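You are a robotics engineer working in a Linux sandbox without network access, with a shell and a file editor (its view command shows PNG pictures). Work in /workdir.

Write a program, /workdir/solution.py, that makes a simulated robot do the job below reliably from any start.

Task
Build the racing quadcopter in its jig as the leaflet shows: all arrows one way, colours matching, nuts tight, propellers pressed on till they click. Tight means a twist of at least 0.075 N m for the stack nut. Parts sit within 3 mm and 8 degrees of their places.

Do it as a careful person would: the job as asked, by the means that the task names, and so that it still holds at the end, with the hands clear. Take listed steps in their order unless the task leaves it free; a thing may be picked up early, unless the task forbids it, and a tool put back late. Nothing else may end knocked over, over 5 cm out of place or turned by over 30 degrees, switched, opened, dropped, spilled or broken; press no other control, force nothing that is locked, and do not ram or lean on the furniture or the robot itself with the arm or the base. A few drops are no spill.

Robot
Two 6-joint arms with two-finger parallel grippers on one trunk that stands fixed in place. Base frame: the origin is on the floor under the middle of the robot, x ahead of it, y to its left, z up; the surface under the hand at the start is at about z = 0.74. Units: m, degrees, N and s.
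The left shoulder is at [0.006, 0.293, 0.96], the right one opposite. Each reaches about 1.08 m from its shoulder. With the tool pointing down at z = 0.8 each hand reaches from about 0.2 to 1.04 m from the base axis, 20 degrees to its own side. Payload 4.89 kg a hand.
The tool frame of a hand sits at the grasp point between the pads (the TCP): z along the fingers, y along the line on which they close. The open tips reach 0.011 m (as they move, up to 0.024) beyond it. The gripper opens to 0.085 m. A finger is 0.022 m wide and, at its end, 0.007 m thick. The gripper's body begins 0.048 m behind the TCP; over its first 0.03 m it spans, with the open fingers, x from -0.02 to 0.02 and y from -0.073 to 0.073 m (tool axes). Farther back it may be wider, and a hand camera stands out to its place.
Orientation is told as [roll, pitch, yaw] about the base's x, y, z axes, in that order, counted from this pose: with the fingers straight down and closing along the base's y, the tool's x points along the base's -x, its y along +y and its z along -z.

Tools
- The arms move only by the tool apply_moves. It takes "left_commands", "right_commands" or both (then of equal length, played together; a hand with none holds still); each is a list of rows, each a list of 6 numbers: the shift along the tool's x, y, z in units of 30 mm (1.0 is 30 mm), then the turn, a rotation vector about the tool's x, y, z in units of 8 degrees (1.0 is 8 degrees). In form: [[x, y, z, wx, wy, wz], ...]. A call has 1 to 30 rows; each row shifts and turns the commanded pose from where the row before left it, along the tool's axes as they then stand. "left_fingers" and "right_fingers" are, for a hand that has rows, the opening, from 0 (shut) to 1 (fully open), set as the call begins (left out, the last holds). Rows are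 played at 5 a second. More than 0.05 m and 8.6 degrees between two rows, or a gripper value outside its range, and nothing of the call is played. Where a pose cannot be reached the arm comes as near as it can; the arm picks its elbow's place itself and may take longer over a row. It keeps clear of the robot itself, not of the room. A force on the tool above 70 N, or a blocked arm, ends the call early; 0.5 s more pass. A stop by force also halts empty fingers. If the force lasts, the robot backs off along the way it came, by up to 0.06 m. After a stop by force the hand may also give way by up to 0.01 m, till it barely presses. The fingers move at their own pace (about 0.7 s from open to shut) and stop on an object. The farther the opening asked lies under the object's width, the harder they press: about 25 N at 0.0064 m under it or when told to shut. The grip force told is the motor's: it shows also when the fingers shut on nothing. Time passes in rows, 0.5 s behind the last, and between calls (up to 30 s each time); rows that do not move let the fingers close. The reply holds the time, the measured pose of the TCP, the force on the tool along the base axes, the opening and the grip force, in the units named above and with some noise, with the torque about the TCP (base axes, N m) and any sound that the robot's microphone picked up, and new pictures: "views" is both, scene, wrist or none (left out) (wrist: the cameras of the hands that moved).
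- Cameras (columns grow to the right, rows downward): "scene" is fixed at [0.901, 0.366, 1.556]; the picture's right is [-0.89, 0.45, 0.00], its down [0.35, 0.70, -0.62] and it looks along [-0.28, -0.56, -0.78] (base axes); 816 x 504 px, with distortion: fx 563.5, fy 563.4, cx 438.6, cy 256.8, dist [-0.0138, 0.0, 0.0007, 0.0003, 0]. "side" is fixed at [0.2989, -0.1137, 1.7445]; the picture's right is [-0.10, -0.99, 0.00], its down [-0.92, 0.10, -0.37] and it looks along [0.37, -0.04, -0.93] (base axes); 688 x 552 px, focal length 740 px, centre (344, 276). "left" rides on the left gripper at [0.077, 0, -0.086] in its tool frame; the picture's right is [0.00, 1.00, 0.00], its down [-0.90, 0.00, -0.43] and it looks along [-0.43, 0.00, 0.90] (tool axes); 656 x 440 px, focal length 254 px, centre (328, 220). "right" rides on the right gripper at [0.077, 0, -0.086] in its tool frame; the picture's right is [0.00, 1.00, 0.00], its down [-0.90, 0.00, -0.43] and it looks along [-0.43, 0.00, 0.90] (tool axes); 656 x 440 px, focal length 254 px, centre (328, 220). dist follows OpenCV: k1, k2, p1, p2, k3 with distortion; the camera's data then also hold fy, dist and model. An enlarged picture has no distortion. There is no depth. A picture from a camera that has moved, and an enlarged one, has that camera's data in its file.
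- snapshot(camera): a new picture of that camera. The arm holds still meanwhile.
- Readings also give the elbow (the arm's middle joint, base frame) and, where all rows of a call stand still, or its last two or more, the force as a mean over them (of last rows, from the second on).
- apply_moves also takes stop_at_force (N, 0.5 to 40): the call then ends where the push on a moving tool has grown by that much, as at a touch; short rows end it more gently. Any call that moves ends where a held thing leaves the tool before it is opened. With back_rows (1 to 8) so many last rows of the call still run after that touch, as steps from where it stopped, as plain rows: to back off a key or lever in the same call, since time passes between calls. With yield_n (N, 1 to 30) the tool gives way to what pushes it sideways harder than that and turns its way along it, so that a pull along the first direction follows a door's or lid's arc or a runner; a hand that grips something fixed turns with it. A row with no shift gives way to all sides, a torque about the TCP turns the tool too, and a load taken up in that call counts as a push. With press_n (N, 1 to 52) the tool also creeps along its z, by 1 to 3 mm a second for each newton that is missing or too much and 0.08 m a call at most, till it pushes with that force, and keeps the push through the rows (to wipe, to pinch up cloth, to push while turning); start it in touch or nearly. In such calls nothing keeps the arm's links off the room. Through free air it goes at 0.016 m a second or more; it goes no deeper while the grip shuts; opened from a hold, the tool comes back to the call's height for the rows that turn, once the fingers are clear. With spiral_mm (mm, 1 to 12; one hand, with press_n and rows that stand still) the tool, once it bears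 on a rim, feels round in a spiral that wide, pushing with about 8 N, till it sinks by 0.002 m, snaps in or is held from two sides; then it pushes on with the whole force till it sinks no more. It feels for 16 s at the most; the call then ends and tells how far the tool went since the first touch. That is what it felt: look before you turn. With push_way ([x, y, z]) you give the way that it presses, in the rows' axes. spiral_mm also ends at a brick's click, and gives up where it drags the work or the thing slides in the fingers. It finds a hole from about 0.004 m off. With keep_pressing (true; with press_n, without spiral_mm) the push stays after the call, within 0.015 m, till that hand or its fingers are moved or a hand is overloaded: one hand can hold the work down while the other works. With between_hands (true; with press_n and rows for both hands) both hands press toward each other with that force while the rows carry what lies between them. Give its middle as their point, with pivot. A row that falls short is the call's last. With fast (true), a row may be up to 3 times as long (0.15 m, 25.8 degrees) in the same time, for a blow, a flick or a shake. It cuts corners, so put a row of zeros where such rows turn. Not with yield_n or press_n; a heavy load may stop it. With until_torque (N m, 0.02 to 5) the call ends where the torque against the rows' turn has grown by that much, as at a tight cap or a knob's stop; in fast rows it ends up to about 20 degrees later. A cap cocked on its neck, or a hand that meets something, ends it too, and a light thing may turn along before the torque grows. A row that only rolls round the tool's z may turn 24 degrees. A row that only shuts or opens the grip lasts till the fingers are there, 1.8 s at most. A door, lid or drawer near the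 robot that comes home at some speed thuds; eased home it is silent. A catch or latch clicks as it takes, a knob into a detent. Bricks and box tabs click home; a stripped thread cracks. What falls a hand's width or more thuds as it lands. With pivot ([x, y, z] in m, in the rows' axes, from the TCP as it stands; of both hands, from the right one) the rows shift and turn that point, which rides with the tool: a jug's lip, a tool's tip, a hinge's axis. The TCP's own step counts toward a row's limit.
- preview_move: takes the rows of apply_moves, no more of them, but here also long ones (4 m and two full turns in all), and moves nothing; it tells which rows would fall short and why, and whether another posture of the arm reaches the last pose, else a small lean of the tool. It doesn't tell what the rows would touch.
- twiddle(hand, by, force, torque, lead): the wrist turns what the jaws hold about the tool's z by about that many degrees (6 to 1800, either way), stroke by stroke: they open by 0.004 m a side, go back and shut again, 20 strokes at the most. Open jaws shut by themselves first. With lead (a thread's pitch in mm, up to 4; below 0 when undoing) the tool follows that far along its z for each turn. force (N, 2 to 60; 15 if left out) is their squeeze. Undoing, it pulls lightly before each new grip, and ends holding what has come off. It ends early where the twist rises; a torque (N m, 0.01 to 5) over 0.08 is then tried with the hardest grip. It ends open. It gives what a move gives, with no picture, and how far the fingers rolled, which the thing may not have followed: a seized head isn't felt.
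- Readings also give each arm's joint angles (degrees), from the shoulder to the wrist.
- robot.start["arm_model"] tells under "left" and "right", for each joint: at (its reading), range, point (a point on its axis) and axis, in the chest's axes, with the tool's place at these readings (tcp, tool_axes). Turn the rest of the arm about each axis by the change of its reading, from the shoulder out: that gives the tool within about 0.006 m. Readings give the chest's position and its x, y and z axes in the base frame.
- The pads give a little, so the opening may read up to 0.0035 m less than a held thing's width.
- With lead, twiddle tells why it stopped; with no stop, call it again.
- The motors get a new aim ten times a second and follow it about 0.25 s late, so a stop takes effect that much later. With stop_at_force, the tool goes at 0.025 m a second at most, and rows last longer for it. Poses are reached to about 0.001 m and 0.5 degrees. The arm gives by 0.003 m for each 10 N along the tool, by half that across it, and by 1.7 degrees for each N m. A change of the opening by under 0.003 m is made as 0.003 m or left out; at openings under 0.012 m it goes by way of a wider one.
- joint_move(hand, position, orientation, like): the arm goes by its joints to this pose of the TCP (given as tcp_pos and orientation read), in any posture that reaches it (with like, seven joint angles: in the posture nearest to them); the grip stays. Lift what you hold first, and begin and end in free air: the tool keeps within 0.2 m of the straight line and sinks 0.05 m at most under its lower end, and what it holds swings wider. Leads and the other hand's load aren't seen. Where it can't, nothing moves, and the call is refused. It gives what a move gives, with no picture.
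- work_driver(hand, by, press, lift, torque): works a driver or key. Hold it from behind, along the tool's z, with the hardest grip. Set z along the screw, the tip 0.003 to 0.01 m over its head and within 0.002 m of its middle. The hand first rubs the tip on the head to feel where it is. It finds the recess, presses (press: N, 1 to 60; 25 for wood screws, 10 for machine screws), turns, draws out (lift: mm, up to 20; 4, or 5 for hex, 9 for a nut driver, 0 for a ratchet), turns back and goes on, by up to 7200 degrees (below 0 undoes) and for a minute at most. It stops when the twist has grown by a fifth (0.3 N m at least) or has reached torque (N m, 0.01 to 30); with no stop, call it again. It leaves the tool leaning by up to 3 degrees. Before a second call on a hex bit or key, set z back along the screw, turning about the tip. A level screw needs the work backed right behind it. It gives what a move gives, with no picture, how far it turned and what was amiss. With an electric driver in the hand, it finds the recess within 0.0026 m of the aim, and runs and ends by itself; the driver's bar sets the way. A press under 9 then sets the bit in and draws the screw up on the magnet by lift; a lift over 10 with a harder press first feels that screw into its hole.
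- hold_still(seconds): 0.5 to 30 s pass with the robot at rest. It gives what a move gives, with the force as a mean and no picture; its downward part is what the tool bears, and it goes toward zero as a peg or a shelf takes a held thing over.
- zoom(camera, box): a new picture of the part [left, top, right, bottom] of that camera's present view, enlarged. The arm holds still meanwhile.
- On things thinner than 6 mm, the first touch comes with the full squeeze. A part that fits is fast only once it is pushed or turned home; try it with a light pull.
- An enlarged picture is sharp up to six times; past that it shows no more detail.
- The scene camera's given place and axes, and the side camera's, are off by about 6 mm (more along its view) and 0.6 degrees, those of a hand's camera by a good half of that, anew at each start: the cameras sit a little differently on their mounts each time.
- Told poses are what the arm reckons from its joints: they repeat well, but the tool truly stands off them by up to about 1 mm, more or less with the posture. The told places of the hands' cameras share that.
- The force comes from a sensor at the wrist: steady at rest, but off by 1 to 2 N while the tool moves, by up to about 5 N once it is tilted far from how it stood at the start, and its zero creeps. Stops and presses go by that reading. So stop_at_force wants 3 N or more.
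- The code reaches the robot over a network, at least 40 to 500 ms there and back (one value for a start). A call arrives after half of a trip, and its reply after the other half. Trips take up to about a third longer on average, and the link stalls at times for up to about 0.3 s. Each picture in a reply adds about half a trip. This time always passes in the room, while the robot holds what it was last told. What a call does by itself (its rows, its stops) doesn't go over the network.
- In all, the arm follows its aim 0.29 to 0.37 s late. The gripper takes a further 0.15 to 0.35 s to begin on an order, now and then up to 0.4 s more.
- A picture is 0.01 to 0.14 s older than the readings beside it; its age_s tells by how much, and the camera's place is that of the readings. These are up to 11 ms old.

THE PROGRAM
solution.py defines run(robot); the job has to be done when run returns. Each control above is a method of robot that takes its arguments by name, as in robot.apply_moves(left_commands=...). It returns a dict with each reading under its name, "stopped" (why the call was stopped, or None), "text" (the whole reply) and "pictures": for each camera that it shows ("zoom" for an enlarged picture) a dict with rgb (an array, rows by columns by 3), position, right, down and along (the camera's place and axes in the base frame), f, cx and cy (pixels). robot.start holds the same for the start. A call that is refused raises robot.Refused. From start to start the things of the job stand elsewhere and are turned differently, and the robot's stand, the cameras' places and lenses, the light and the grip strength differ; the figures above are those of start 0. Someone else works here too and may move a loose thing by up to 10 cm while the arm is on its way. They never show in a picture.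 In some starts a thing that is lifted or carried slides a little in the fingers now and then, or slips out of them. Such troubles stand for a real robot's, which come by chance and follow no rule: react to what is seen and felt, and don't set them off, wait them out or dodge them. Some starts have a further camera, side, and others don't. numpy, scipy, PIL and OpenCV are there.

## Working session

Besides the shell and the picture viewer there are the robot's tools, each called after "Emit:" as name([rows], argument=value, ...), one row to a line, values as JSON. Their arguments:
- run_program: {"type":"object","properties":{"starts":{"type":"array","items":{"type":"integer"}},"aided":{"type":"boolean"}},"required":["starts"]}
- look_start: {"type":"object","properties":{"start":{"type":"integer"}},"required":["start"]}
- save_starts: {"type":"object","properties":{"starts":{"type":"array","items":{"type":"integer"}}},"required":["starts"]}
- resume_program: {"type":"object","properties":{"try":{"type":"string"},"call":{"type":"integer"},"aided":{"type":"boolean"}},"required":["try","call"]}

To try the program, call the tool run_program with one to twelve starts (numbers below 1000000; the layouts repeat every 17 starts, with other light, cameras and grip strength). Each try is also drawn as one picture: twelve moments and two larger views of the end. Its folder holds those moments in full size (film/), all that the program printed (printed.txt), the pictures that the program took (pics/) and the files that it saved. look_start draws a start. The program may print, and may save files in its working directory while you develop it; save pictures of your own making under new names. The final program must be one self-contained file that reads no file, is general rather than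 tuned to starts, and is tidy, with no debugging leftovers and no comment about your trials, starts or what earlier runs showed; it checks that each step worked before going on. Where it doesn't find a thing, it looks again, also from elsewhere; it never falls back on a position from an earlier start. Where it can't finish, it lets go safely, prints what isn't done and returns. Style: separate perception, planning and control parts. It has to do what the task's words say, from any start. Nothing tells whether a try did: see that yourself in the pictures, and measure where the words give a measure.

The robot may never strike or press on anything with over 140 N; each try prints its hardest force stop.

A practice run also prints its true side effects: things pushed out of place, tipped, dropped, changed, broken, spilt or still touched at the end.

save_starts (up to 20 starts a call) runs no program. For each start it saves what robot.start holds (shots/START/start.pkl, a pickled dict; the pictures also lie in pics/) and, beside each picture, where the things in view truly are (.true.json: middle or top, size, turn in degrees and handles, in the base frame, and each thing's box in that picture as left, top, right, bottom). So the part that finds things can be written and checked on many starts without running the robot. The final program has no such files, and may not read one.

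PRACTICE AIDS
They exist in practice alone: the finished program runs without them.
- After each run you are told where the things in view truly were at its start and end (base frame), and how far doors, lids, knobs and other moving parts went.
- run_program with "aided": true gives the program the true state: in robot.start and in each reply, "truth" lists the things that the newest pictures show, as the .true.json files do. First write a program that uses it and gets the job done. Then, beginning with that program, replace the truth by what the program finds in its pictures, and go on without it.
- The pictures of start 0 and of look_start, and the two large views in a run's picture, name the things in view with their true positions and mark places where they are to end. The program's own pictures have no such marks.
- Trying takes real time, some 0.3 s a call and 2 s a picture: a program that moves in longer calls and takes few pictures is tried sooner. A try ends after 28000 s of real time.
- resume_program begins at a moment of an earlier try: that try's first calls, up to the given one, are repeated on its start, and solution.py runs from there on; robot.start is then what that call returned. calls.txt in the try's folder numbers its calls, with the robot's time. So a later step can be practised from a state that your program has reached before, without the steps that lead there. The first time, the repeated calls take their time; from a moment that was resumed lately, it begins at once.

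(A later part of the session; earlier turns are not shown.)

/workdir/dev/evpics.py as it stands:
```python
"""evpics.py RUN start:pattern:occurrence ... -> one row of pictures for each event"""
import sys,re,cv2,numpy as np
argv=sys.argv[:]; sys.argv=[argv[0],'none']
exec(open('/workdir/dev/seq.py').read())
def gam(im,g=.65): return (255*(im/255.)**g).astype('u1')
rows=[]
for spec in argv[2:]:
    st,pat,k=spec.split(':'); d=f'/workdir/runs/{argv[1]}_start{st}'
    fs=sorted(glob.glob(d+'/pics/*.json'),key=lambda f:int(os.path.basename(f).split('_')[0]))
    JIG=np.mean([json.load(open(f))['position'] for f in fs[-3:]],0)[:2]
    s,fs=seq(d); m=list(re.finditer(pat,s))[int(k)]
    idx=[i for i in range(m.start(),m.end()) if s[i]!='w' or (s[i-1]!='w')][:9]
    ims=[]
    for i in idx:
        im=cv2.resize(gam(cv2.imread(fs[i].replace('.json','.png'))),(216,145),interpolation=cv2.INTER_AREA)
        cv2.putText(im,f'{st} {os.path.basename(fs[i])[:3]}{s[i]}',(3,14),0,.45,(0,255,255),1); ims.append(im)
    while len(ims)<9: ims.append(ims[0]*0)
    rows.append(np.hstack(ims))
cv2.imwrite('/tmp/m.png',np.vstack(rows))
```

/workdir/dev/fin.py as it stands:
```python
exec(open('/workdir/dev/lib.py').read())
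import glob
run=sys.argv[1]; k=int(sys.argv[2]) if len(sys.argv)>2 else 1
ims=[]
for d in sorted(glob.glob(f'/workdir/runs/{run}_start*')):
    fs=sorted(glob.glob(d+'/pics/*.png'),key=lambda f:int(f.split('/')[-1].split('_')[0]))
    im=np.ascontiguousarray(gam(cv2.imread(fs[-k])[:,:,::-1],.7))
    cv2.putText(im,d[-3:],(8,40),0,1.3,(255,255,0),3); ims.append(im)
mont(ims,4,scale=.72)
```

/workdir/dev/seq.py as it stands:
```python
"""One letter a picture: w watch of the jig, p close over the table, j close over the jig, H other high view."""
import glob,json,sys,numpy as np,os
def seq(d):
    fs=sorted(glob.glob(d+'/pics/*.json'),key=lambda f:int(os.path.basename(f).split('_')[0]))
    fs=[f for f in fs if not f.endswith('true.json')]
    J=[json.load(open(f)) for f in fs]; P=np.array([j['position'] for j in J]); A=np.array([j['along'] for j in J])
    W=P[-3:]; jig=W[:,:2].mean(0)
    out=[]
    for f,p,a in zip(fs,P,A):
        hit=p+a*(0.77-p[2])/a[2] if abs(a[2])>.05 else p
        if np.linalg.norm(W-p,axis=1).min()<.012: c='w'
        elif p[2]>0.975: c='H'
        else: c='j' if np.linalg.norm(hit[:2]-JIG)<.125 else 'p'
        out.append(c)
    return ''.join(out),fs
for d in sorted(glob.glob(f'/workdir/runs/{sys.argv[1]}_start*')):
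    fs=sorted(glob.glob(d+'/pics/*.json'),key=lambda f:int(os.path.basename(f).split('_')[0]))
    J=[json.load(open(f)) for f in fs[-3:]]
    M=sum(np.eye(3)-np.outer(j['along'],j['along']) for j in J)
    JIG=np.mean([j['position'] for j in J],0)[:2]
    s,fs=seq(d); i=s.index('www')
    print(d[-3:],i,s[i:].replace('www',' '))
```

View /tmp/m.png

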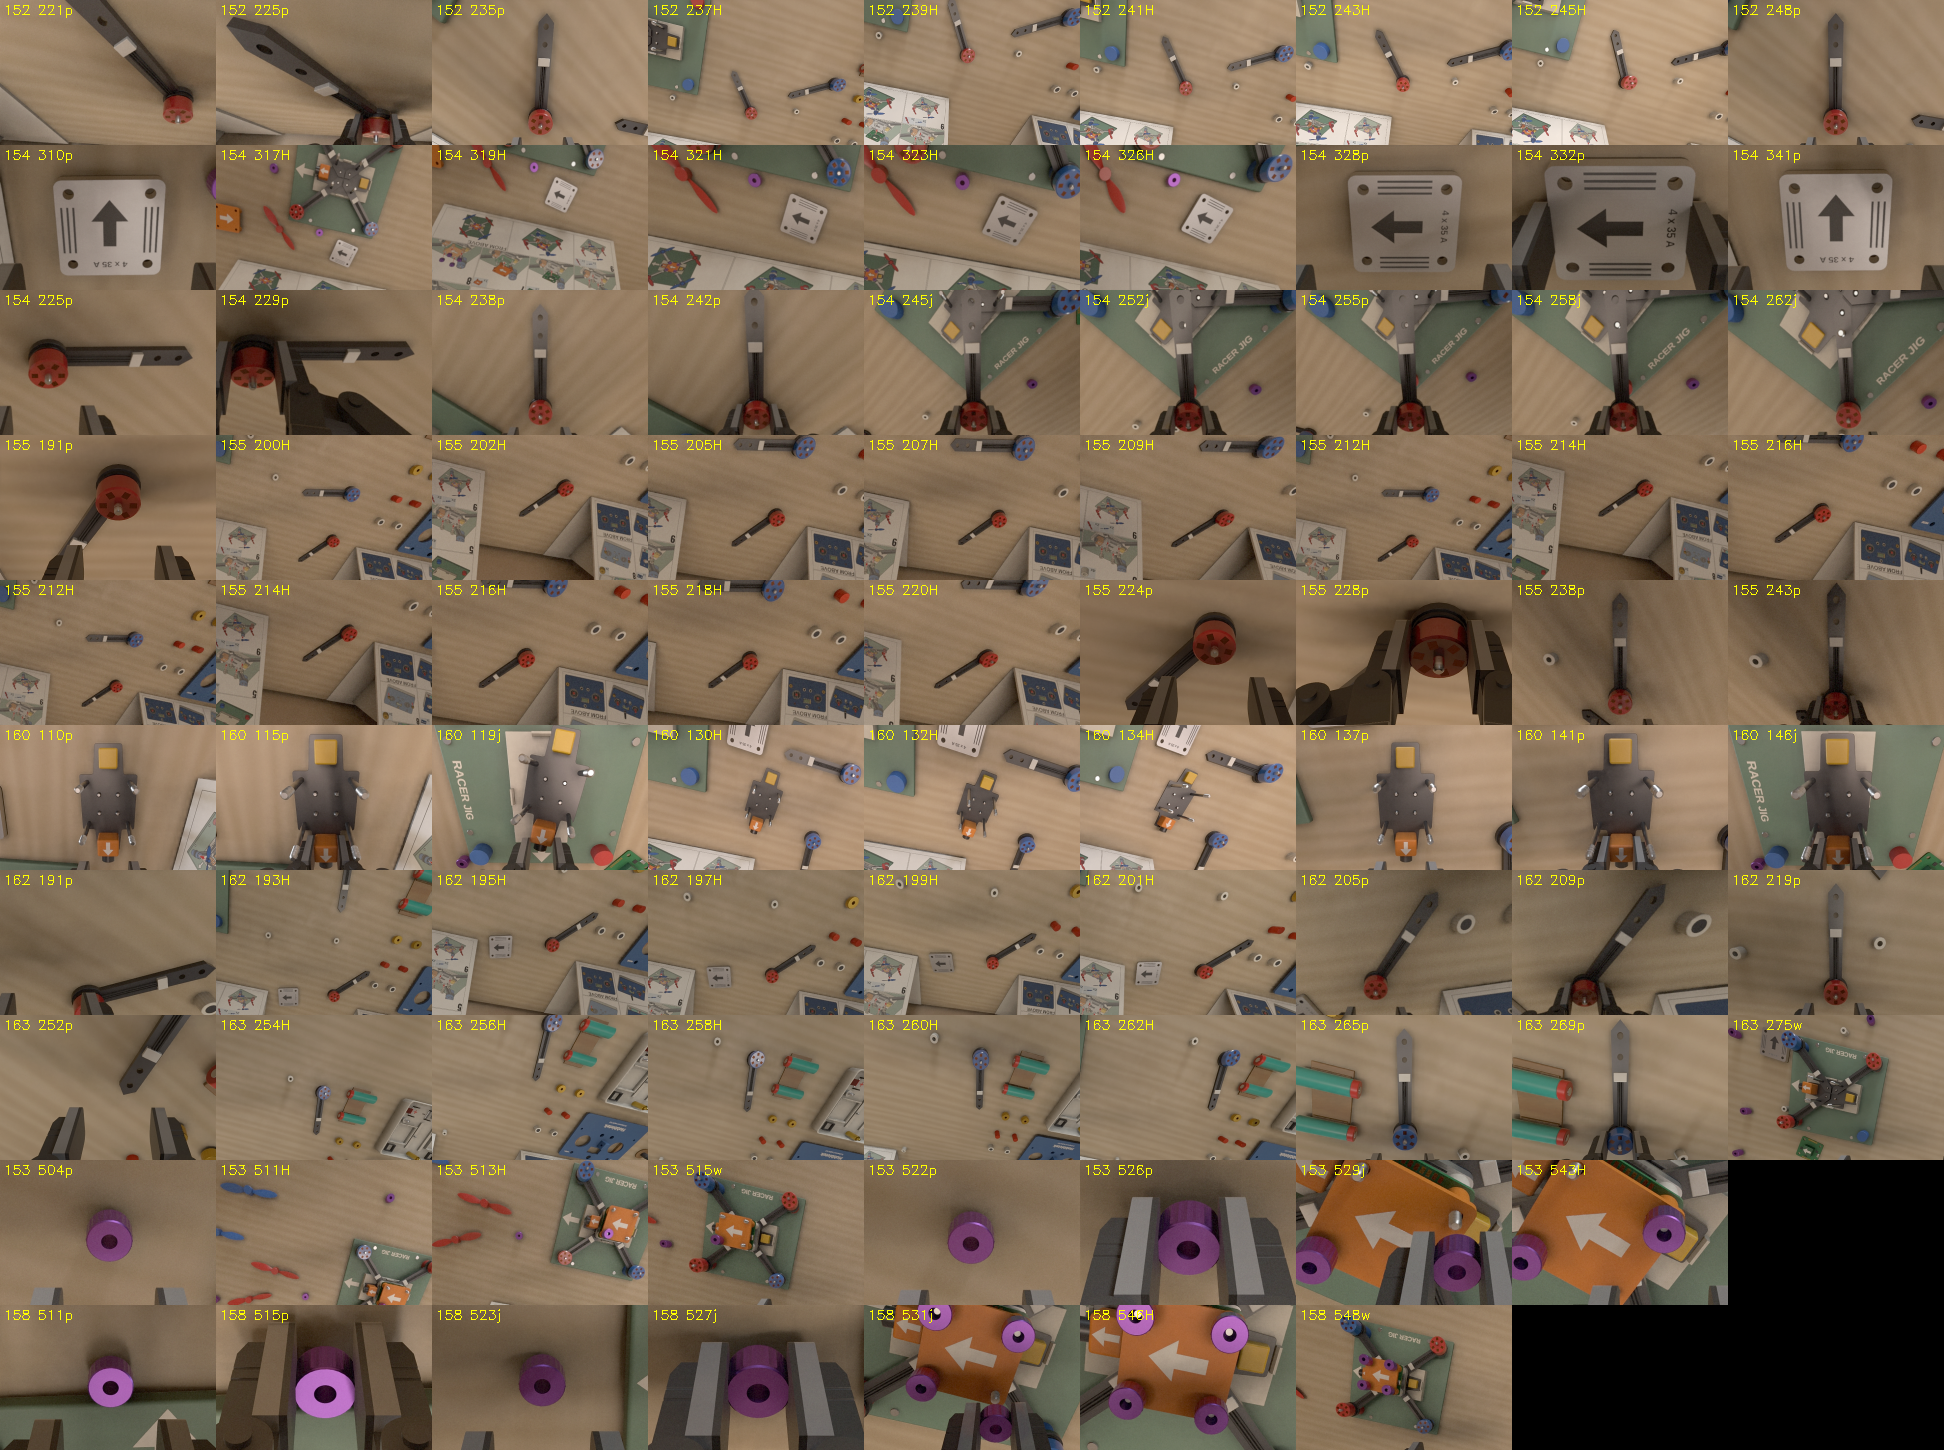

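Emit:
run_program(starts=[164,165,166,167,168,169,170,171,172,173,174,175])

```text
start 164: the program ran to its end; ended at 1745 s after 695 calls; force stops 0; side effects: none; picture: runs/039_start164/film.png
truly, at the start (base frame, m): bottom plate middle [0.897, -0.18, 0.766], turned -96.0 degrees; motor arm middle [0.582, 0.019, 0.755], turned 54.0 degrees; spacer sleeve middle [0.669, 0.05, 0.746], turned -114.0 degrees; motor arm middle [0.781, 0.013, 0.755], turned 174.0 degrees; spacer sleeve middle [0.746, -0.091, 0.746], turned 87.0 degrees; motor arm middle [0.931, -0.007, 0.755], turned 176.0 degrees; spacer sleeve middle [0.767, -0.412, 0.746], turned 178.0 degrees; motor arm middle [0.953, 0.107, 0.755], turned 171.0 degrees; spacer sleeve middle [0.628, -0.153, 0.746], turned -67.0 degrees; speed controller middle [0.848, -0.319, 0.744], turned -101.0 degrees; flight controller middle [0.854, -0.425, 0.746], turned -106.0 degrees; top plate middle [0.882, -0.631, 0.747], turned -168.0 degrees; push-on propeller middle [0.551, -0.304, 0.746], turned 98.0 degrees; stack nut middle [0.576, -0.521, 0.746], turned 122.0 degrees; push-on propeller middle [0.456, -0.378, 0.746], turned 105.0 degrees; stack nut middle [0.588, -0.575, 0.746], turned -35.0 degrees
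truly, at the end (base frame, m): bottom plate middle [0.714, -0.283, 0.788], turned -102.0 degrees; motor arm middle [0.749, -0.335, 0.78], turned -58.0 degrees; spacer sleeve middle [0.738, -0.265, 0.784], turned -141.0 degrees; motor arm middle [0.661, -0.315, 0.78], turned -147.0 degrees; spacer sleeve middle [0.699, -0.257, 0.784], turned 76.0 degrees; motor arm middle [0.68, -0.228, 0.78], turned 122.0 degrees; spacer sleeve middle [0.73, -0.304, 0.784], turned 135.0 degrees; motor arm middle [0.768, -0.247, 0.78], turned 32.0 degrees; spacer sleeve middle [0.691, -0.296, 0.784], turned -79.0 degrees; speed controller middle [0.714, -0.281, 0.774], turned -102.0 degrees; flight controller middle [0.714, -0.281, 0.796], turned -102.0 degrees; top plate middle [0.714, -0.281, 0.799], turned -102.0 degrees; push-on propeller middle [0.773, -0.374, 0.795], turned 122.0 degrees; stack nut middle [0.691, -0.296, 0.814], turned 148.0 degrees; push-on propeller middle [0.622, -0.341, 0.795], turned 32.0 degrees; stack nut middle [0.738, -0.266, 0.814], turned -3.0 degrees

start 165: the program ran to its end; ended at 1681 s after 608 calls; force stops 0; side effects: none; picture: runs/039_start165/film.png
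truly, at the start (base frame, m): bottom plate middle [0.907, -0.101, 0.766], turned -111.0 degrees; motor arm middle [0.8, 0.094, 0.755], turned -119.0 degrees; spacer sleeve middle [0.704, 0.011, 0.746], turned 5.0 degrees; motor arm middle [0.462, -0.015, 0.755], turned -143.0 degrees; spacer sleeve middle [0.603, -0.323, 0.746], turned -37.0 degrees; motor arm middle [0.983, 0.057, 0.755], turned 135.0 degrees; spacer sleeve middle [0.895, 0.189, 0.746], turned 68.0 degrees; motor arm middle [0.586, 0.234, 0.755], turned -45.0 degrees; spacer sleeve middle [0.548, -0.098, 0.746], turned 64.0 degrees; speed controller middle [0.788, -0.037, 0.744], turned 149.0 degrees; flight controller middle [0.713, -0.352, 0.746], turned -56.0 degrees; top plate middle [0.809, -0.511, 0.747], turned -172.0 degrees; push-on propeller middle [0.427, -0.373, 0.746], turned -8.0 degrees; stack nut middle [0.521, -0.214, 0.746], turned -122.0 degrees; push-on propeller middle [0.517, -0.368, 0.746], turned -163.0 degrees; stack nut middle [0.673, -0.542, 0.746], turned -48.0 degrees
truly, at the end (base frame, m): bottom plate middle [0.714, -0.183, 0.788], turned -102.0 degrees; motor arm middle [0.748, -0.235, 0.78], turned -59.0 degrees; spacer sleeve middle [0.7, -0.157, 0.784], turned -7.0 degrees; motor arm middle [0.662, -0.215, 0.78], turned -147.0 degrees; spacer sleeve middle [0.73, -0.204, 0.784], turned -37.0 degrees; motor arm middle [0.68, -0.128, 0.78], turned 122.0 degrees; spacer sleeve middle [0.739, -0.165, 0.784], turned 41.0 degrees; motor arm middle [0.768, -0.147, 0.78], turned 33.0 degrees; spacer sleeve middle [0.692, -0.196, 0.784], turned 51.0 degrees; speed controller middle [0.715, -0.181, 0.774], turned -102.0 degrees; flight controller middle [0.715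, -0.181, 0.796], turned -102.0 degrees; top plate middle [0.715, -0.181, 0.799], turned -102.0 degrees; push-on propeller middle [0.773, -0.275, 0.795], turned -59.0 degrees; stack nut middle [0.73, -0.205, 0.814], turned -117.0 degrees; push-on propeller middle [0.622, -0.24, 0.795], turned -147.0 degrees; stack nut middle [0.739, -0.166, 0.814], turned -12.0 degrees

start 166: the program ran to its end; ended at 1817 s after 641 calls; force stops 0; side effects: none; picture: runs/039_start166/film.png
truly, at the start (base frame, m): bottom plate middle [0.849, -0.109, 0.766], turned -99.0 degrees; motor arm middle [0.702, 0.132, 0.755], turned 73.0 degrees; spacer sleeve middle [0.616, 0.2, 0.746], turned 47.0 degrees; motor arm middle [0.476, -0.078, 0.755], turned -53.0 degrees; spacer sleeve middle [0.696, -0.037, 0.746], turned -107.0 degrees; motor arm middle [0.833, 0.07, 0.755], turned 101.0 degrees; spacer sleeve middle [0.619, 0.031, 0.746], turned 35.0 degrees; motor arm middle [0.482, 0.072, 0.755], turned -32.0 degrees; spacer sleeve middle [0.773, -0.036, 0.746], turned -154.0 degrees; speed controller middle [0.825, -0.222, 0.744], turned -89.0 degrees; flight controller middle [0.771, -0.387, 0.746], turned -80.0 degrees; top plate middle [0.377, -0.35, 0.747], turned -40.0 degrees; push-on propeller middle [0.455, -0.241, 0.746], turned 176.0 degrees; stack nut middle [0.777, -0.498, 0.746], turned 72.0 degrees; push-on propeller middle [0.584, -0.332, 0.746], turned 90.0 degrees; stack nut middle [0.489, -0.402, 0.746], turned 7.0 degrees
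truly, at the end (base frame, m): bottom plate middle [0.664, -0.184, 0.788], turned -103.0 degrees; motor arm middle [0.698, -0.235, 0.78], turned -58.0 degrees; spacer sleeve middle [0.689, -0.167, 0.784], turned 20.0 degrees; motor arm middle [0.611, -0.216, 0.78], turned -148.0 degrees; spacer sleeve middle [0.68, -0.206, 0.784], turned -119.0 degrees; motor arm middle [0.631, -0.128, 0.78], turned 122.0 degrees; spacer sleeve middle [0.65, -0.159, 0.784], turned 23.0 degrees; motor arm middle [0.718, -0.148, 0.78], turned 33.0 degrees; spacer sleeve middle [0.641, -0.197, 0.784], turned -160.0 degrees; speed controller middle [0.665, -0.182, 0.774], turned -103.0 degrees; flight controller middle [0.665, -0.182, 0.796], turned -103.0 degrees; top plate middle [0.665, -0.182, 0.799], turned -103.0 degrees; push-on propeller middle [0.723, -0.275, 0.795], turned 123.0 degrees; stack nut middle [0.689, -0.167, 0.814], turned 106.0 degrees; push-on propeller middle [0.572, -0.24, 0.795], turned 32.0 degrees; stack nut middle [0.65, -0.158, 0.814], turned 40.0 degrees

start 167: the program ran to its end; ended at 1671 s after 620 calls; force stops 0; side effects: none; picture: runs/039_start167/film.png
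truly, at the start (base frame, m): bottom plate middle [0.836, -0.092, 0.766], turned -100.0 degrees; motor arm middle [0.577, 0.167, 0.755], turned 8.0 degrees; spacer sleeve middle [0.895, 0.045, 0.746], turned -40.0 degrees; motor arm middle [0.687, 0.056, 0.755], turned 64.0 degrees; spacer sleeve middle [0.547, -0.137, 0.746], turned -14.0 degrees; motor arm middle [0.714, -0.045, 0.755], turned -5.0 degrees; spacer sleeve middle [0.847, 0.012, 0.746], turned 102.0 degrees; motor arm middle [0.816, 0.097, 0.755], turned 119.0 degrees; spacer sleeve middle [0.612, -0.315, 0.746], turned -146.0 degrees; speed controller middle [0.792, -0.222, 0.744], turned 87.0 degrees; flight controller middle [0.773, -0.328, 0.746], turned -112.0 degrees; top plate middle [0.77, -0.427, 0.747], turned -108.0 degrees; push-on propeller middle [0.439, -0.238, 0.746], turned 79.0 degrees; stack nut middle [0.516, -0.083, 0.746], turned -100.0 degrees; push-on propeller middle [0.604, -0.358, 0.746], turned -100.0 degrees; stack nut middle [0.698, -0.546, 0.746], turned -118.0 degrees
truly, at the end (base frame, m): bottom plate middle [0.664, -0.184, 0.788], turned -103.0 degrees; motor arm middle [0.631, -0.128, 0.78], turned 123.0 degrees; spacer sleeve middle [0.688, -0.166, 0.784], turned -54.0 degrees; motor arm middle [0.61, -0.215, 0.78], turned -148.0 degrees; spacer sleeve middle [0.68, -0.205, 0.784], turned 7.0 degrees; motor arm middle [0.699, -0.235, 0.78], turned -57.0 degrees; spacer sleeve middle [0.65, -0.157, 0.784], turned 90.0 degrees; motor arm middle [0.718, -0.147, 0.78], turned 32.0 degrees; spacer sleeve middle [0.641, -0.196, 0.784], turned -128.0 degrees; speed controller middle [0.665, -0.181, 0.774], turned -103.0 degrees; flight controller middle [0.665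, -0.181, 0.796], turned -103.0 degrees; top plate middle [0.665, -0.181, 0.799], turned -102.0 degrees; push-on propeller middle [0.724, -0.274, 0.795], turned 123.0 degrees; stack nut middle [0.68, -0.205, 0.814], turned -112.0 degrees; push-on propeller middle [0.571, -0.24, 0.795], turned -148.0 degrees; stack nut middle [0.689, -0.166, 0.814], turned -83.0 degrees

start 168: the program ran to its end; ended at 1579 s after 631 calls; force stops 0; side effects: none; picture: runs/039_start168/film.png
truly, at the start (base frame, m): bottom plate middle [0.859, -0.057, 0.766], turned -117.0 degrees; motor arm middle [0.755, -0.029, 0.755], turned 86.0 degrees; spacer sleeve middle [0.521, -0.125, 0.746], turned 28.0 degrees; motor arm middle [0.693, 0.072, 0.755], turned -85.0 degrees; spacer sleeve middle [0.471, -0.143, 0.746], turned 174.0 degrees; motor arm middle [0.877, 0.083, 0.755], turned 163.0 degrees; spacer sleeve middle [0.639, 0.085, 0.746], turned 139.0 degrees; motor arm middle [0.474, 0.089, 0.755], turned 116.0 degrees; spacer sleeve middle [0.456, -0.09, 0.746], turned -3.0 degrees; speed controller middle [0.772, -0.477, 0.744], turned 126.0 degrees; flight controller middle [0.804, -0.325, 0.746], turned -106.0 degrees; top plate middle [0.612, -0.39, 0.747], turned 90.0 degrees; push-on propeller middle [0.696, -0.377, 0.746], turned -172.0 degrees; stack nut middle [0.426, -0.232, 0.746], turned -109.0 degrees; push-on propeller middle [0.463, -0.523, 0.746], turned -17.0 degrees; stack nut middle [0.785, -0.146, 0.746], turned -147.0 degrees
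truly, at the end (base frame, m): bottom plate middle [0.664, -0.184, 0.788], turned -103.0 degrees; motor arm middle [0.698, -0.235, 0.78], turned -58.0 degrees; spacer sleeve middle [0.681, -0.205, 0.784], turned 16.0 degrees; motor arm middle [0.719, -0.147, 0.78], turned 33.0 degrees; spacer sleeve middle [0.642, -0.197, 0.784], turned 162.0 degrees; motor arm middle [0.631, -0.128, 0.78], turned 122.0 degrees; spacer sleeve middle [0.688, -0.166, 0.784], turned 112.0 degrees; motor arm middle [0.612, -0.216, 0.78], turned -148.0 degrees; spacer sleeve middle [0.65, -0.158, 0.784], turned -14.0 degrees; speed controller middle [0.665, -0.181, 0.774], turned -102.0 degrees; flight controller middle [0.665, -0.181, 0.796], turned -102.0 degrees; top plate middle [0.665, -0.181, 0.799], turned -102.0 degrees; push-on propeller middle [0.723, -0.275, 0.795], turned 121.0 degrees; stack nut middle [0.68, -0.205, 0.814], turned -103.0 degrees; push-on propeller middle [0.758, -0.122, 0.795], turned 33.0 degrees; stack nut middle [0.689, -0.166, 0.814], turned -143.0 degrees

start 169: the program ran to its end; ended at 1660 s after 668 calls; force stops 0; side effects: none; picture: runs/039_start169/film.png
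truly, at the start (base frame, m): bottom plate middle [0.6, -0.006, 0.766], turned 1.0 degrees; motor arm middle [0.632, 0.199, 0.755], turned -170.0 degrees; spacer sleeve middle [0.509, 0.011, 0.746], turned 56.0 degrees; motor arm middle [0.652, 0.096, 0.755], turned -56.0 degrees; spacer sleeve middle [0.514, -0.134, 0.746], turned 132.0 degrees; motor arm middle [0.968, 0.115, 0.755], turned 29.0 degrees; spacer sleeve middle [0.788, -0.165, 0.746], turned 175.0 degrees; motor arm middle [0.774, 0.172, 0.755], turned 105.0 degrees; spacer sleeve middle [0.826, 0.137, 0.746], turned 8.0 degrees; speed controller middle [0.857, -0.517, 0.744], turned 115.0 degrees; flight controller middle [0.79, -0.294, 0.746], turned -101.0 degrees; top plate middle [0.695, -0.489, 0.747], turned -81.0 degrees; push-on propeller middle [0.588, -0.498, 0.746], turned 134.0 degrees; stack nut middle [0.746, -0.405, 0.746], turned 69.0 degrees; push-on propeller middle [0.409, -0.291, 0.746], turned 38.0 degrees; stack nut middle [0.656, -0.347, 0.746], turned 176.0 degrees
truly, at the end (base frame, m): bottom plate middle [0.664, -0.184, 0.788], turned -102.0 degrees; motor arm middle [0.698, -0.235, 0.78], turned -58.0 degrees; spacer sleeve middle [0.649, -0.158, 0.784], turned 43.0 degrees; motor arm middle [0.611, -0.215, 0.78], turned -147.0 degrees; spacer sleeve middle [0.64, -0.197, 0.784], turned 119.0 degrees; motor arm middle [0.63, -0.127, 0.78], turned 122.0 degrees; spacer sleeve middle [0.679, -0.205, 0.784], turned -138.0 degrees; motor arm middle [0.718, -0.147, 0.78], turned 33.0 degrees; spacer sleeve middle [0.688, -0.166, 0.784], turned -5.0 degrees; speed controller middle [0.664, -0.181, 0.774], turned -103.0 degrees; flight controller middle [0.665, -0.182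, 0.796], turned -103.0 degrees; top plate middle [0.664, -0.181, 0.799], turned -102.0 degrees; push-on propeller middle [0.605, -0.088, 0.795], turned 122.0 degrees; stack nut middle [0.641, -0.196, 0.814], turned 88.0 degrees; push-on propeller middle [0.572, -0.24, 0.795], turned 33.0 degrees; stack nut middle [0.68, -0.205, 0.814], turned -164.0 degrees

start 170: the program ran to its end; ended at 1766 s after 668 calls; force stops 0; side effects: none; picture: runs/039_start170/film.png
truly, at the start (base frame, m): bottom plate middle [0.818, -0.085, 0.766], turned -101.0 degrees; motor arm middle [0.456, -0.094, 0.755], turned 73.0 degrees; spacer sleeve middle [0.622, 0.19, 0.746], turned -41.0 degrees; motor arm middle [0.688, 0.129, 0.755], turned -86.0 degrees; spacer sleeve middle [0.783, -0.298, 0.746], turned 159.0 degrees; motor arm middle [0.815, 0.016, 0.755], turned 11.0 degrees; spacer sleeve middle [0.721, -0.066, 0.746], turned -89.0 degrees; motor arm middle [0.613, -0.024, 0.755], turned -8.0 degrees; spacer sleeve middle [0.803, 0.102, 0.746], turned -28.0 degrees; speed controller middle [0.745, -0.362, 0.744], turned -91.0 degrees; flight controller middle [0.788, -0.449, 0.746], turned -178.0 degrees; top plate middle [0.493, -0.365, 0.747], turned 21.0 degrees; push-on propeller middle [0.617, -0.438, 0.746], turned 162.0 degrees; stack nut middle [0.688, -0.591, 0.746], turned -9.0 degrees; push-on propeller middle [0.532, -0.556, 0.746], turned 167.0 degrees; stack nut middle [0.543, -0.186, 0.746], turned -10.0 degrees
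truly, at the end (base frame, m): bottom plate middle [0.664, -0.184, 0.788], turned -102.0 degrees; motor arm middle [0.698, -0.235, 0.78], turned -58.0 degrees; spacer sleeve middle [0.649, -0.158, 0.784], turned -56.0 degrees; motor arm middle [0.718, -0.148, 0.78], turned 33.0 degrees; spacer sleeve middle [0.641, -0.197, 0.784], turned 176.0 degrees; motor arm middle [0.63, -0.128, 0.78], turned 122.0 degrees; spacer sleeve middle [0.68, -0.205, 0.784], turned -101.0 degrees; motor arm middle [0.612, -0.215, 0.78], turned -148.0 degrees; spacer sleeve middle [0.688, -0.166, 0.784], turned -40.0 degrees; speed controller middle [0.665, -0.181, 0.774], turned -102.0 degrees; flight controller middle [0.665, -0.181, 0.796], turned -102.0 degrees; top plate middle [0.665, -0.181, 0.799], turned -102.0 degrees; push-on propeller middle [0.723, -0.274, 0.795], turned 122.0 degrees; stack nut middle [0.688, -0.166, 0.814], turned 28.0 degrees; push-on propeller middle [0.757, -0.122, 0.795], turned -147.0 degrees; stack nut middle [0.68, -0.205, 0.814], turned -5.0 degrees

start 171: the program ran to its end; ended at 1598 s after 623 calls; force stops 0; side effects: none; picture: runs/039_start171/film.png
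truly, at the start (base frame, m): bottom plate middle [0.884, -0.106, 0.766], turned -96.0 degrees; motor arm middle [0.564, 0.095, 0.755], turned -77.0 degrees; spacer sleeve middle [0.659, 0.242, 0.746], turned 144.0 degrees; motor arm middle [0.849, 0.163, 0.755], turned -174.0 degrees; spacer sleeve middle [0.634, -0.007, 0.746], turned -85.0 degrees; motor arm middle [0.935, 0.064, 0.755], turned -64.0 degrees; spacer sleeve middle [0.701, 0.027, 0.746], turned -37.0 degrees; motor arm middle [0.802, -0.022, 0.755], turned -70.0 degrees; spacer sleeve middle [0.639, -0.037, 0.746], turned 122.0 degrees; speed controller middle [0.878, -0.219, 0.744], turned -103.0 degrees; flight controller middle [0.573, -0.286, 0.746], turned -39.0 degrees; top plate middle [0.787, -0.434, 0.747], turned 79.0 degrees; push-on propeller middle [0.81, -0.322, 0.746], turned -59.0 degrees; stack nut middle [0.565, -0.142, 0.746], turned -52.0 degrees; push-on propeller middle [0.495, -0.429, 0.746], turned -172.0 degrees; stack nut middle [0.693, -0.319, 0.746], turned -59.0 degrees
truly, at the end (base frame, m): bottom plate middle [0.714, -0.184, 0.788], turned -102.0 degrees; motor arm middle [0.748, -0.235, 0.78], turned -57.0 degrees; spacer sleeve middle [0.738, -0.166, 0.784], turned 113.0 degrees; motor arm middle [0.767, -0.147, 0.78], turned 32.0 degrees; spacer sleeve middle [0.69, -0.197, 0.784], turned -96.0 degrees; motor arm middle [0.68, -0.129, 0.78], turned 122.0 degrees; spacer sleeve middle [0.699, -0.158, 0.784], turned -48.0 degrees; motor arm middle [0.661, -0.215, 0.78], turned -147.0 degrees; spacer sleeve middle [0.73, -0.205, 0.784], turned 94.0 degrees; speed controller middle [0.714, -0.181, 0.774], turned -102.0 degrees; flight controller middle [0.714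, -0.181, 0.796], turned -102.0 degrees; top plate middle [0.714, -0.181, 0.799], turned -102.0 degrees; push-on propeller middle [0.773, -0.274, 0.795], turned -58.0 degrees; stack nut middle [0.69, -0.197, 0.814], turned -55.0 degrees; push-on propeller middle [0.622, -0.241, 0.795], turned -148.0 degrees; stack nut middle [0.699, -0.158, 0.814], turned -36.0 degrees

start 172: the program ran to its end; ended at 1755 s after 636 calls; force stops 0; side effects: none; picture: runs/039_start172/film.png
truly, at the start (base frame, m): bottom plate middle [0.847, -0.11, 0.766], turned -101.0 degrees; motor arm middle [0.569, -0.056, 0.755], turned -103.0 degrees; spacer sleeve middle [0.807, -0.011, 0.746], turned -11.0 degrees; motor arm middle [0.685, 0.094, 0.755], turned 35.0 degrees; spacer sleeve middle [0.53, 0.052, 0.746], turned -74.0 degrees; motor arm middle [1.009, 0.05, 0.755], turned 136.0 degrees; spacer sleeve middle [0.486, -0.018, 0.746], turned -140.0 degrees; motor arm middle [0.841, 0.115, 0.755], turned 89.0 degrees; spacer sleeve middle [0.736, -0.062, 0.746], turned 164.0 degrees; speed controller middle [0.81, -0.236, 0.744], turned -122.0 degrees; flight controller middle [0.777, -0.334, 0.746], turned -75.0 degrees; top plate middle [0.629, -0.314, 0.747], turned 17.0 degrees; push-on propeller middle [0.797, -0.476, 0.746], turned -176.0 degrees; stack nut middle [0.382, -0.303, 0.746], turned 122.0 degrees; push-on propeller middle [0.471, -0.295, 0.746], turned -130.0 degrees; stack nut middle [0.58, -0.458, 0.746], turned 176.0 degrees
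truly, at the end (base frame, m): bottom plate middle [0.664, -0.184, 0.788], turned -103.0 degrees; motor arm middle [0.698, -0.235, 0.78], turned -58.0 degrees; spacer sleeve middle [0.64, -0.197, 0.784], turned -27.0 degrees; motor arm middle [0.611, -0.215, 0.78], turned -147.0 degrees; spacer sleeve middle [0.688, -0.167, 0.784], turned -102.0 degrees; motor arm middle [0.63, -0.128, 0.78], turned 122.0 degrees; spacer sleeve middle [0.649, -0.158, 0.784], turned -152.0 degrees; motor arm middle [0.718, -0.148, 0.78], turned 33.0 degrees; spacer sleeve middle [0.679, -0.205, 0.784], turned 148.0 degrees; speed controller middle [0.664, -0.181, 0.774], turned -103.0 degrees; flight controller middle [0.664, -0.181, 0.796], turned -103.0 degrees; top plate middle [0.664, -0.181, 0.799], turned -103.0 degrees; push-on propeller middle [0.723, -0.274, 0.795], turned 122.0 degrees; stack nut middle [0.641, -0.196, 0.814], turned 146.0 degrees; push-on propeller middle [0.572, -0.24, 0.795], turned -147.0 degrees; stack nut middle [0.649, -0.157, 0.814], turned -148.0 degrees

start 173: the program ran to its end; ended at 1659 s after 711 calls; force stops 0; side effects: none; picture: runs/039_start173/film.png
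truly, at the start (base frame, m): bottom plate middle [0.623, 0.028, 0.766], turned -83.0 degrees; motor arm middle [0.558, 0.289, 0.755], turned -124.0 degrees; spacer sleeve middle [0.52, -0.137, 0.746], turned 152.0 degrees; motor arm middle [0.715, 0.027, 0.755], turned -93.0 degrees; spacer sleeve middle [0.719, 0.189, 0.746], turned -95.0 degrees; motor arm middle [1.003, 0.085, 0.755], turned -179.0 degrees; spacer sleeve middle [0.808, -0.115, 0.746], turned 179.0 degrees; motor arm middle [0.796, 0.07, 0.755], turned 92.0 degrees; spacer sleeve middle [0.553, -0.058, 0.746], turned -105.0 degrees; speed controller middle [0.79, -0.212, 0.744], turned -99.0 degrees; flight controller middle [0.685, -0.336, 0.746], turned -162.0 degrees; top plate middle [0.78, -0.38, 0.747], turned -91.0 degrees; push-on propeller middle [0.363, -0.294, 0.746], turned -159.0 degrees; stack nut middle [0.467, -0.144, 0.746], turned 67.0 degrees; push-on propeller middle [0.752, -0.545, 0.746], turned -131.0 degrees; stack nut middle [0.75, -0.32, 0.746], turned -169.0 degrees
truly, at the end (base frame, m): bottom plate middle [0.664, -0.184, 0.788], turned -101.0 degrees; motor arm middle [0.698, -0.235, 0.78], turned -58.0 degrees; spacer sleeve middle [0.68, -0.205, 0.784], turned 140.0 degrees; motor arm middle [0.611, -0.215, 0.78], turned -148.0 degrees; spacer sleeve middle [0.687, -0.166, 0.784], turned -121.0 degrees; motor arm middle [0.63, -0.128, 0.78], turned 122.0 degrees; spacer sleeve middle [0.641, -0.197, 0.784], turned 152.0 degrees; motor arm middle [0.718, -0.147, 0.78], turned 32.0 degrees; spacer sleeve middle [0.648, -0.158, 0.784], turned -117.0 degrees; speed controller middle [0.664, -0.181, 0.774], turned -101.0 degrees; flight controller middle [0.664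, -0.181, 0.796], turned -101.0 degrees; top plate middle [0.664, -0.181, 0.799], turned -101.0 degrees; push-on propeller middle [0.723, -0.274, 0.795], turned 122.0 degrees; stack nut middle [0.649, -0.158, 0.814], turned 56.0 degrees; push-on propeller middle [0.757, -0.123, 0.795], turned -148.0 degrees; stack nut middle [0.68, -0.205, 0.814], turned -150.0 degrees

start 174: the program ran to its end; ended at 1887 s after 712 calls; force stops 0; side effects: none; picture: runs/039_start174/film.png
truly, at the start (base frame, m): bottom plate middle [0.812, -0.058, 0.766], turned -89.0 degrees; motor arm middle [0.893, 0.092, 0.755], turned 144.0 degrees; spacer sleeve middle [0.798, -0.226, 0.746], turned 19.0 degrees; motor arm middle [0.604, 0.072, 0.755], turned 91.0 degrees; spacer sleeve middle [0.697, 0.095, 0.746], turned 160.0 degrees; motor arm middle [0.441, 0.036, 0.755], turned 111.0 degrees; spacer sleeve middle [0.757, -0.257, 0.746], turned 15.0 degrees; motor arm middle [0.787, 0.113, 0.755], turned 76.0 degrees; spacer sleeve middle [0.684, 0.233, 0.746], turned -80.0 degrees; speed controller middle [0.774, -0.585, 0.744], turned 116.0 degrees; flight controller middle [0.685, -0.376, 0.746], turned -83.0 degrees; top plate middle [0.783, -0.339, 0.747], turned -107.0 degrees; push-on propeller middle [0.638, -0.297, 0.746], turned 74.0 degrees; stack nut middle [0.737, -0.013, 0.746], turned -19.0 degrees; push-on propeller middle [0.45, -0.166, 0.746], turned -12.0 degrees; stack nut middle [0.766, -0.225, 0.746], turned -167.0 degrees
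truly, at the end (base frame, m): bottom plate middle [0.664, -0.184, 0.788], turned -102.0 degrees; motor arm middle [0.63, -0.128, 0.78], turned 122.0 degrees; spacer sleeve middle [0.68, -0.205, 0.784], turned 22.0 degrees; motor arm middle [0.611, -0.215, 0.78], turned -148.0 degrees; spacer sleeve middle [0.641, -0.197, 0.784], turned 133.0 degrees; motor arm middle [0.698, -0.236, 0.78], turned -58.0 degrees; spacer sleeve middle [0.689, -0.166, 0.784], turned 18.0 degrees; motor arm middle [0.718, -0.148, 0.78], turned 33.0 degrees; spacer sleeve middle [0.649, -0.158, 0.784], turned -107.0 degrees; speed controller middle [0.665, -0.181, 0.774], turned -102.0 degrees; flight controller middle [0.665, -0.181, 0.796], turned -102.0 degrees; top plate middle [0.665, -0.181, 0.799], turned -102.0 degrees; push-on propeller middle [0.606, -0.089, 0.795], turned 122.0 degrees; stack nut middle [0.68, -0.205, 0.814], turned -20.0 degrees; push-on propeller middle [0.571, -0.24, 0.795], turned 32.0 degrees; stack nut middle [0.688, -0.166, 0.814], turned -153.0 degrees

start 175: the program ran to its end; ended at 1854 s after 717 calls; force stops 0; side effects: none; picture: runs/039_start175/film.png
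truly, at the start (base frame, m): bottom plate middle [0.882, -0.218, 0.766], turned -109.0 degrees; motor arm middle [0.745, 0.101, 0.755], turned 11.0 degrees; spacer sleeve middle [0.789, -0.029, 0.746], turned -163.0 degrees; motor arm middle [0.518, -0.078, 0.755], turned 173.0 degrees; spacer sleeve middle [0.522, -0.353, 0.746], turned 123.0 degrees; motor arm middle [0.929, -0.044, 0.755], turned -48.0 degrees; spacer sleeve middle [0.588, -0.262, 0.746], turned 91.0 degrees; motor arm middle [0.691, -0.111, 0.755], turned 162.0 degrees; spacer sleeve middle [0.595, -0.146, 0.746], turned -133.0 degrees; speed controller middle [0.88, -0.333, 0.744], turned -114.0 degrees; flight controller middle [0.824, -0.442, 0.746], turned -95.0 degrees; top plate middle [0.547, -0.44, 0.747], turned -17.0 degrees; push-on propeller middle [0.633, -0.584, 0.746], turned -3.0 degrees; stack nut middle [0.554, -0.246, 0.746], turned 171.0 degrees; push-on propeller middle [0.485, -0.59, 0.746], turned 31.0 degrees; stack nut middle [0.711, -0.392, 0.746], turned 139.0 degrees
truly, at the end (base frame, m): bottom plate middle [0.714, -0.283, 0.788], turned -103.0 degrees; motor arm middle [0.748, -0.335, 0.78], turned -58.0 degrees; spacer sleeve middle [0.739, -0.266, 0.784], turned -176.0 degrees; motor arm middle [0.768, -0.247, 0.78], turned 33.0 degrees; spacer sleeve middle [0.7, -0.257, 0.784], turned 140.0 degrees; motor arm middle [0.68, -0.228, 0.78], turned 122.0 degrees; spacer sleeve middle [0.729, -0.305, 0.784], turned 93.0 degrees; motor arm middle [0.661, -0.315, 0.78], turned -147.0 degrees; spacer sleeve middle [0.691, -0.296, 0.784], turned -147.0 degrees; speed controller middle [0.715, -0.281, 0.774], turned -104.0 degrees; flight controller middle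 [0.715, -0.281, 0.796], turned -104.0 degrees; top plate middle [0.715, -0.281, 0.799], turned -103.0 degrees; push-on propeller middle [0.655, -0.188, 0.795], turned 123.0 degrees; stack nut middle [0.73, -0.305, 0.814], turned 164.0 degrees; push-on propeller middle [0.622, -0.34, 0.795], turned 33.0 degrees; stack nut middle [0.739, -0.266, 0.814], turned 158.0 degrees
```

```bash
cd /workdir && export OMP_NUM_THREADS=1 OPENBLAS_NUM_THREADS=1
for d in runs/039_start*; do echo "${d: -3} printed $(wc -c < $d/printed.txt) B, twiddles $(grep -c twiddle $d/calls.txt), same file: $(cmp -s $d/solution.py solution.py && echo yes || echo NO)"; done; python3 dev/seq.py 039 | cut -c1-260; python3 dev/fin.py 039 1
```

```text
164 printed 0 B, twiddles 12, same file: yes
165 printed 0 B, twiddles 12, same file: yes
166 printed 0 B, twiddles 12, same file: yes
167 printed 0 B, twiddles 12, same file: yes
168 printed 0 B, twiddles 12, same file: yes
169 printed 0 B, twiddles 12, same file: yes
170 printed 0 B, twiddles 12, same file: yes
171 printed 0 B, twiddles 12, same file: yes
172 printed 0 B, twiddles 12, same file: yes
173 printed 0 B, twiddles 12, same file: yes
174 printed 0 B, twiddles 12, same file: yes
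175 printed 0 B, twiddles 12, same file: yes
164 14  HHHHHHHHHHHHHjjjHHHHHHHHHHHHHHHHHHHHHHHHH ppjj pppjp ppjjj ppppjjj ppppppp pp HHHHHpppp HHHHHppjj ppjj ppjj ppjj ppjj ppjj ppjj ppjH ppjH ppjH ppjH  pppjp ppjjj ppjjj ppppp 
165 14  HHHHHHHHHHHHHjHjHHHHHHHHH ppjj pppjp ppjjj ppppjjj ppppp ppjj ppjj ppjj ppjj ppppjj ppjj ppjj ppjH ppjH ppjH ppjH  pppjp ppjjj ppjjj ppppp 
166 14  HHHHHHHHHHHHHjHjHHHHHHHHH ppjj pppjp pHHHHHppjjj ppppjjj ppppp ppppjj ppjj ppjj ppjj ppjj ppjj ppjj ppjH ppjH ppjH ppjH  ppjjp ppjjj ppppjjj ppppp 
167 14  HHHHHHHHHHHHHjHjHHHHHHHHH ppjj pppjp ppjjj ppjjj ppppppp pjppjj jpjj jjjj ppjj ppppjj ppjj ppjj ppjH ppjH ppjH ppjH  ppjjp ppjjj ppjjj ppppp 
168 14  HHHHHHHHHHHHHjHjHHHHHHHHH jpppjj pppjp ppjjj pHHHHHppppjjj ppppp ppjj ppjj ppjj ppjj ppjj ppjj ppjj ppjH ppjH ppjH ppppjH  ppjjp ppjjj ppjjj ppppp 
169 14  HHHHHHHHHHHHHjHjHHHHHHHHHHHHHHHHHHHHHHHHH ppjj pppjp ppjjj ppppjjj ppppppp ppjj pjjj ppjj ppjj ppppjj ppjj ppjj ppjH ppjH ppjH ppjH  ppjjp ppjjj ppjjj ppppppp 
170 14  HHHHHHHHHHHHHjHjHHHHHHHHH ppjj pppjp ppjjj ppppjjj ppppp pHHHHHppjj pjjj ppjj pp HHHHHppjj ppppjj ppjj ppjj jpjH ppjH ppjH ppppjH  ppjjp ppjjj ppjjj ppppppp 
171 14  HHHHHHHHHHHHHjHjHHHHHHHHH ppjj pppjp ppjjj ppppjjj ppppppp ppjj ppjj ppjj ppjj pHHHHHppjj ppjj ppjj pjjH ppjH ppjH ppjH  pppjp ppjjj ppjjj ppppppp 
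172 14  HHHHHHHHHHHHHjHjHHHHHHHHHHHHHHHHHHHHHHHHH ppjj jppjj ppjjj ppppjjj ppppppp ppjj pjjj ppjj ppjj ppjj ppjj ppjj ppjH ppjH ppjH ppjH  ppjjp ppjjj ppjjj ppppp 
173 14  HHHHHHHHHHHHHjHjHHHHHHHHH ppjj ppHHHHHHHHpppjp ppjjj ppppjjj ppppppppp pjppjj ppjj ppjj ppjj ppjj pHHHHHppjj ppjj ppjH ppjH ppjH ppppjH  ppjjp ppjjj ppppjjj ppppp 
174 14  HHHHHHHHHHHHHjHjHHHHHHHHHHHHHHHHHHHHHHHHH ppjj pppjp ppjjj ppppjjj ppppppp ppjj ppjj ppjj ppjj jjppjj ppjj ppjj ppjH ppjH pHHHHH HHHHHppjH pjppjH  ppjjp ppjjj jjppjjj ppppp 
175 14  HHHHHHHHHHHHHjjjHHHHHHHHHHHHHHHHHHHHHHHHH pp HHHHHppjj ppppp ppjjj ppppjjj ppppp pppp HHHppjj jpjj ppjj ppjj ppjj ppjj ppjj ppjH ppjH ppjH ppjjjH  pppjp ppjjj ppjjj ppppppp 
```

View /tmp/m.png

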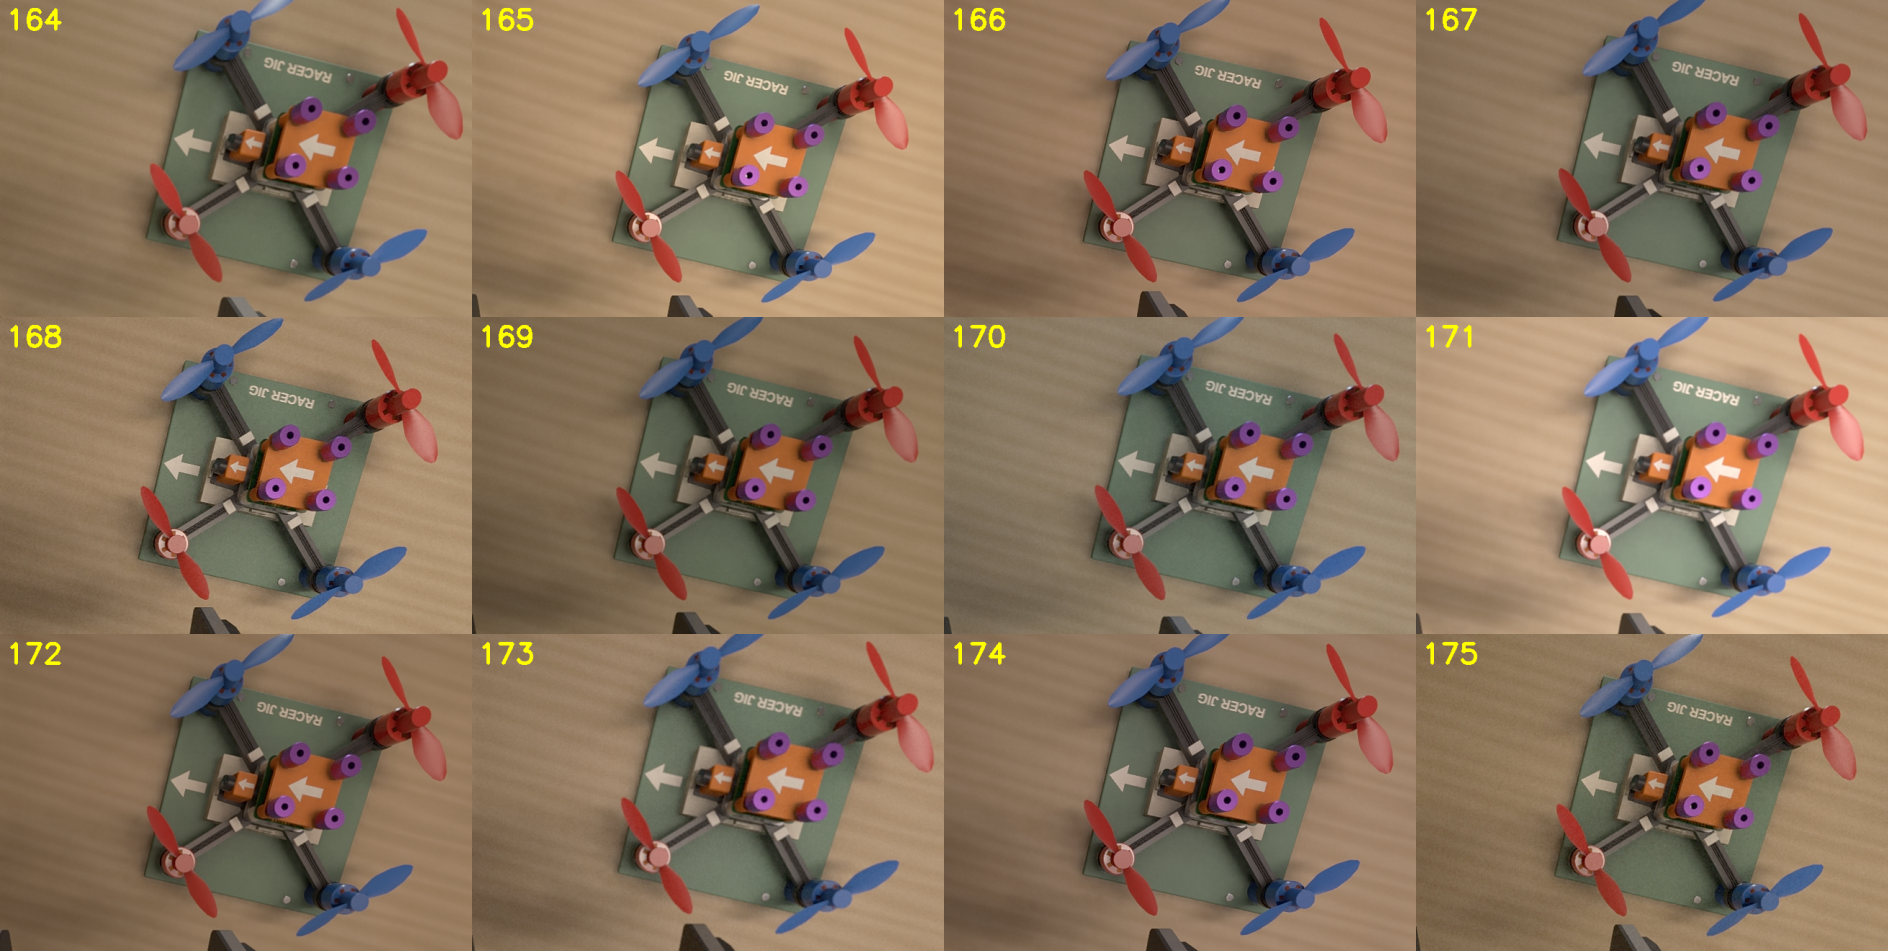

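```bash
cd /workdir && export OMP_NUM_THREADS=1 OPENBLAS_NUM_THREADS=1 && python3 dev/evpics.py 039 164:ppwwwHHHHHp:0 164:ppwwwHHHHHp:1 170:ppwwwHHHHHp:0 175:ppwwwHHHHHp:0 175:ppppwwwHHHpp:0 173:ppHHHHHHH:0 173:pppppppppw:0 174:pHHHHHwwwHH:0 166:pHHHHHppj:0 168:pHHHHHppp:0 170:pHHHHHppj:0 171:pHHHHHppj:0 173:pHHHHHppj:0
```

```text
(no output)
```

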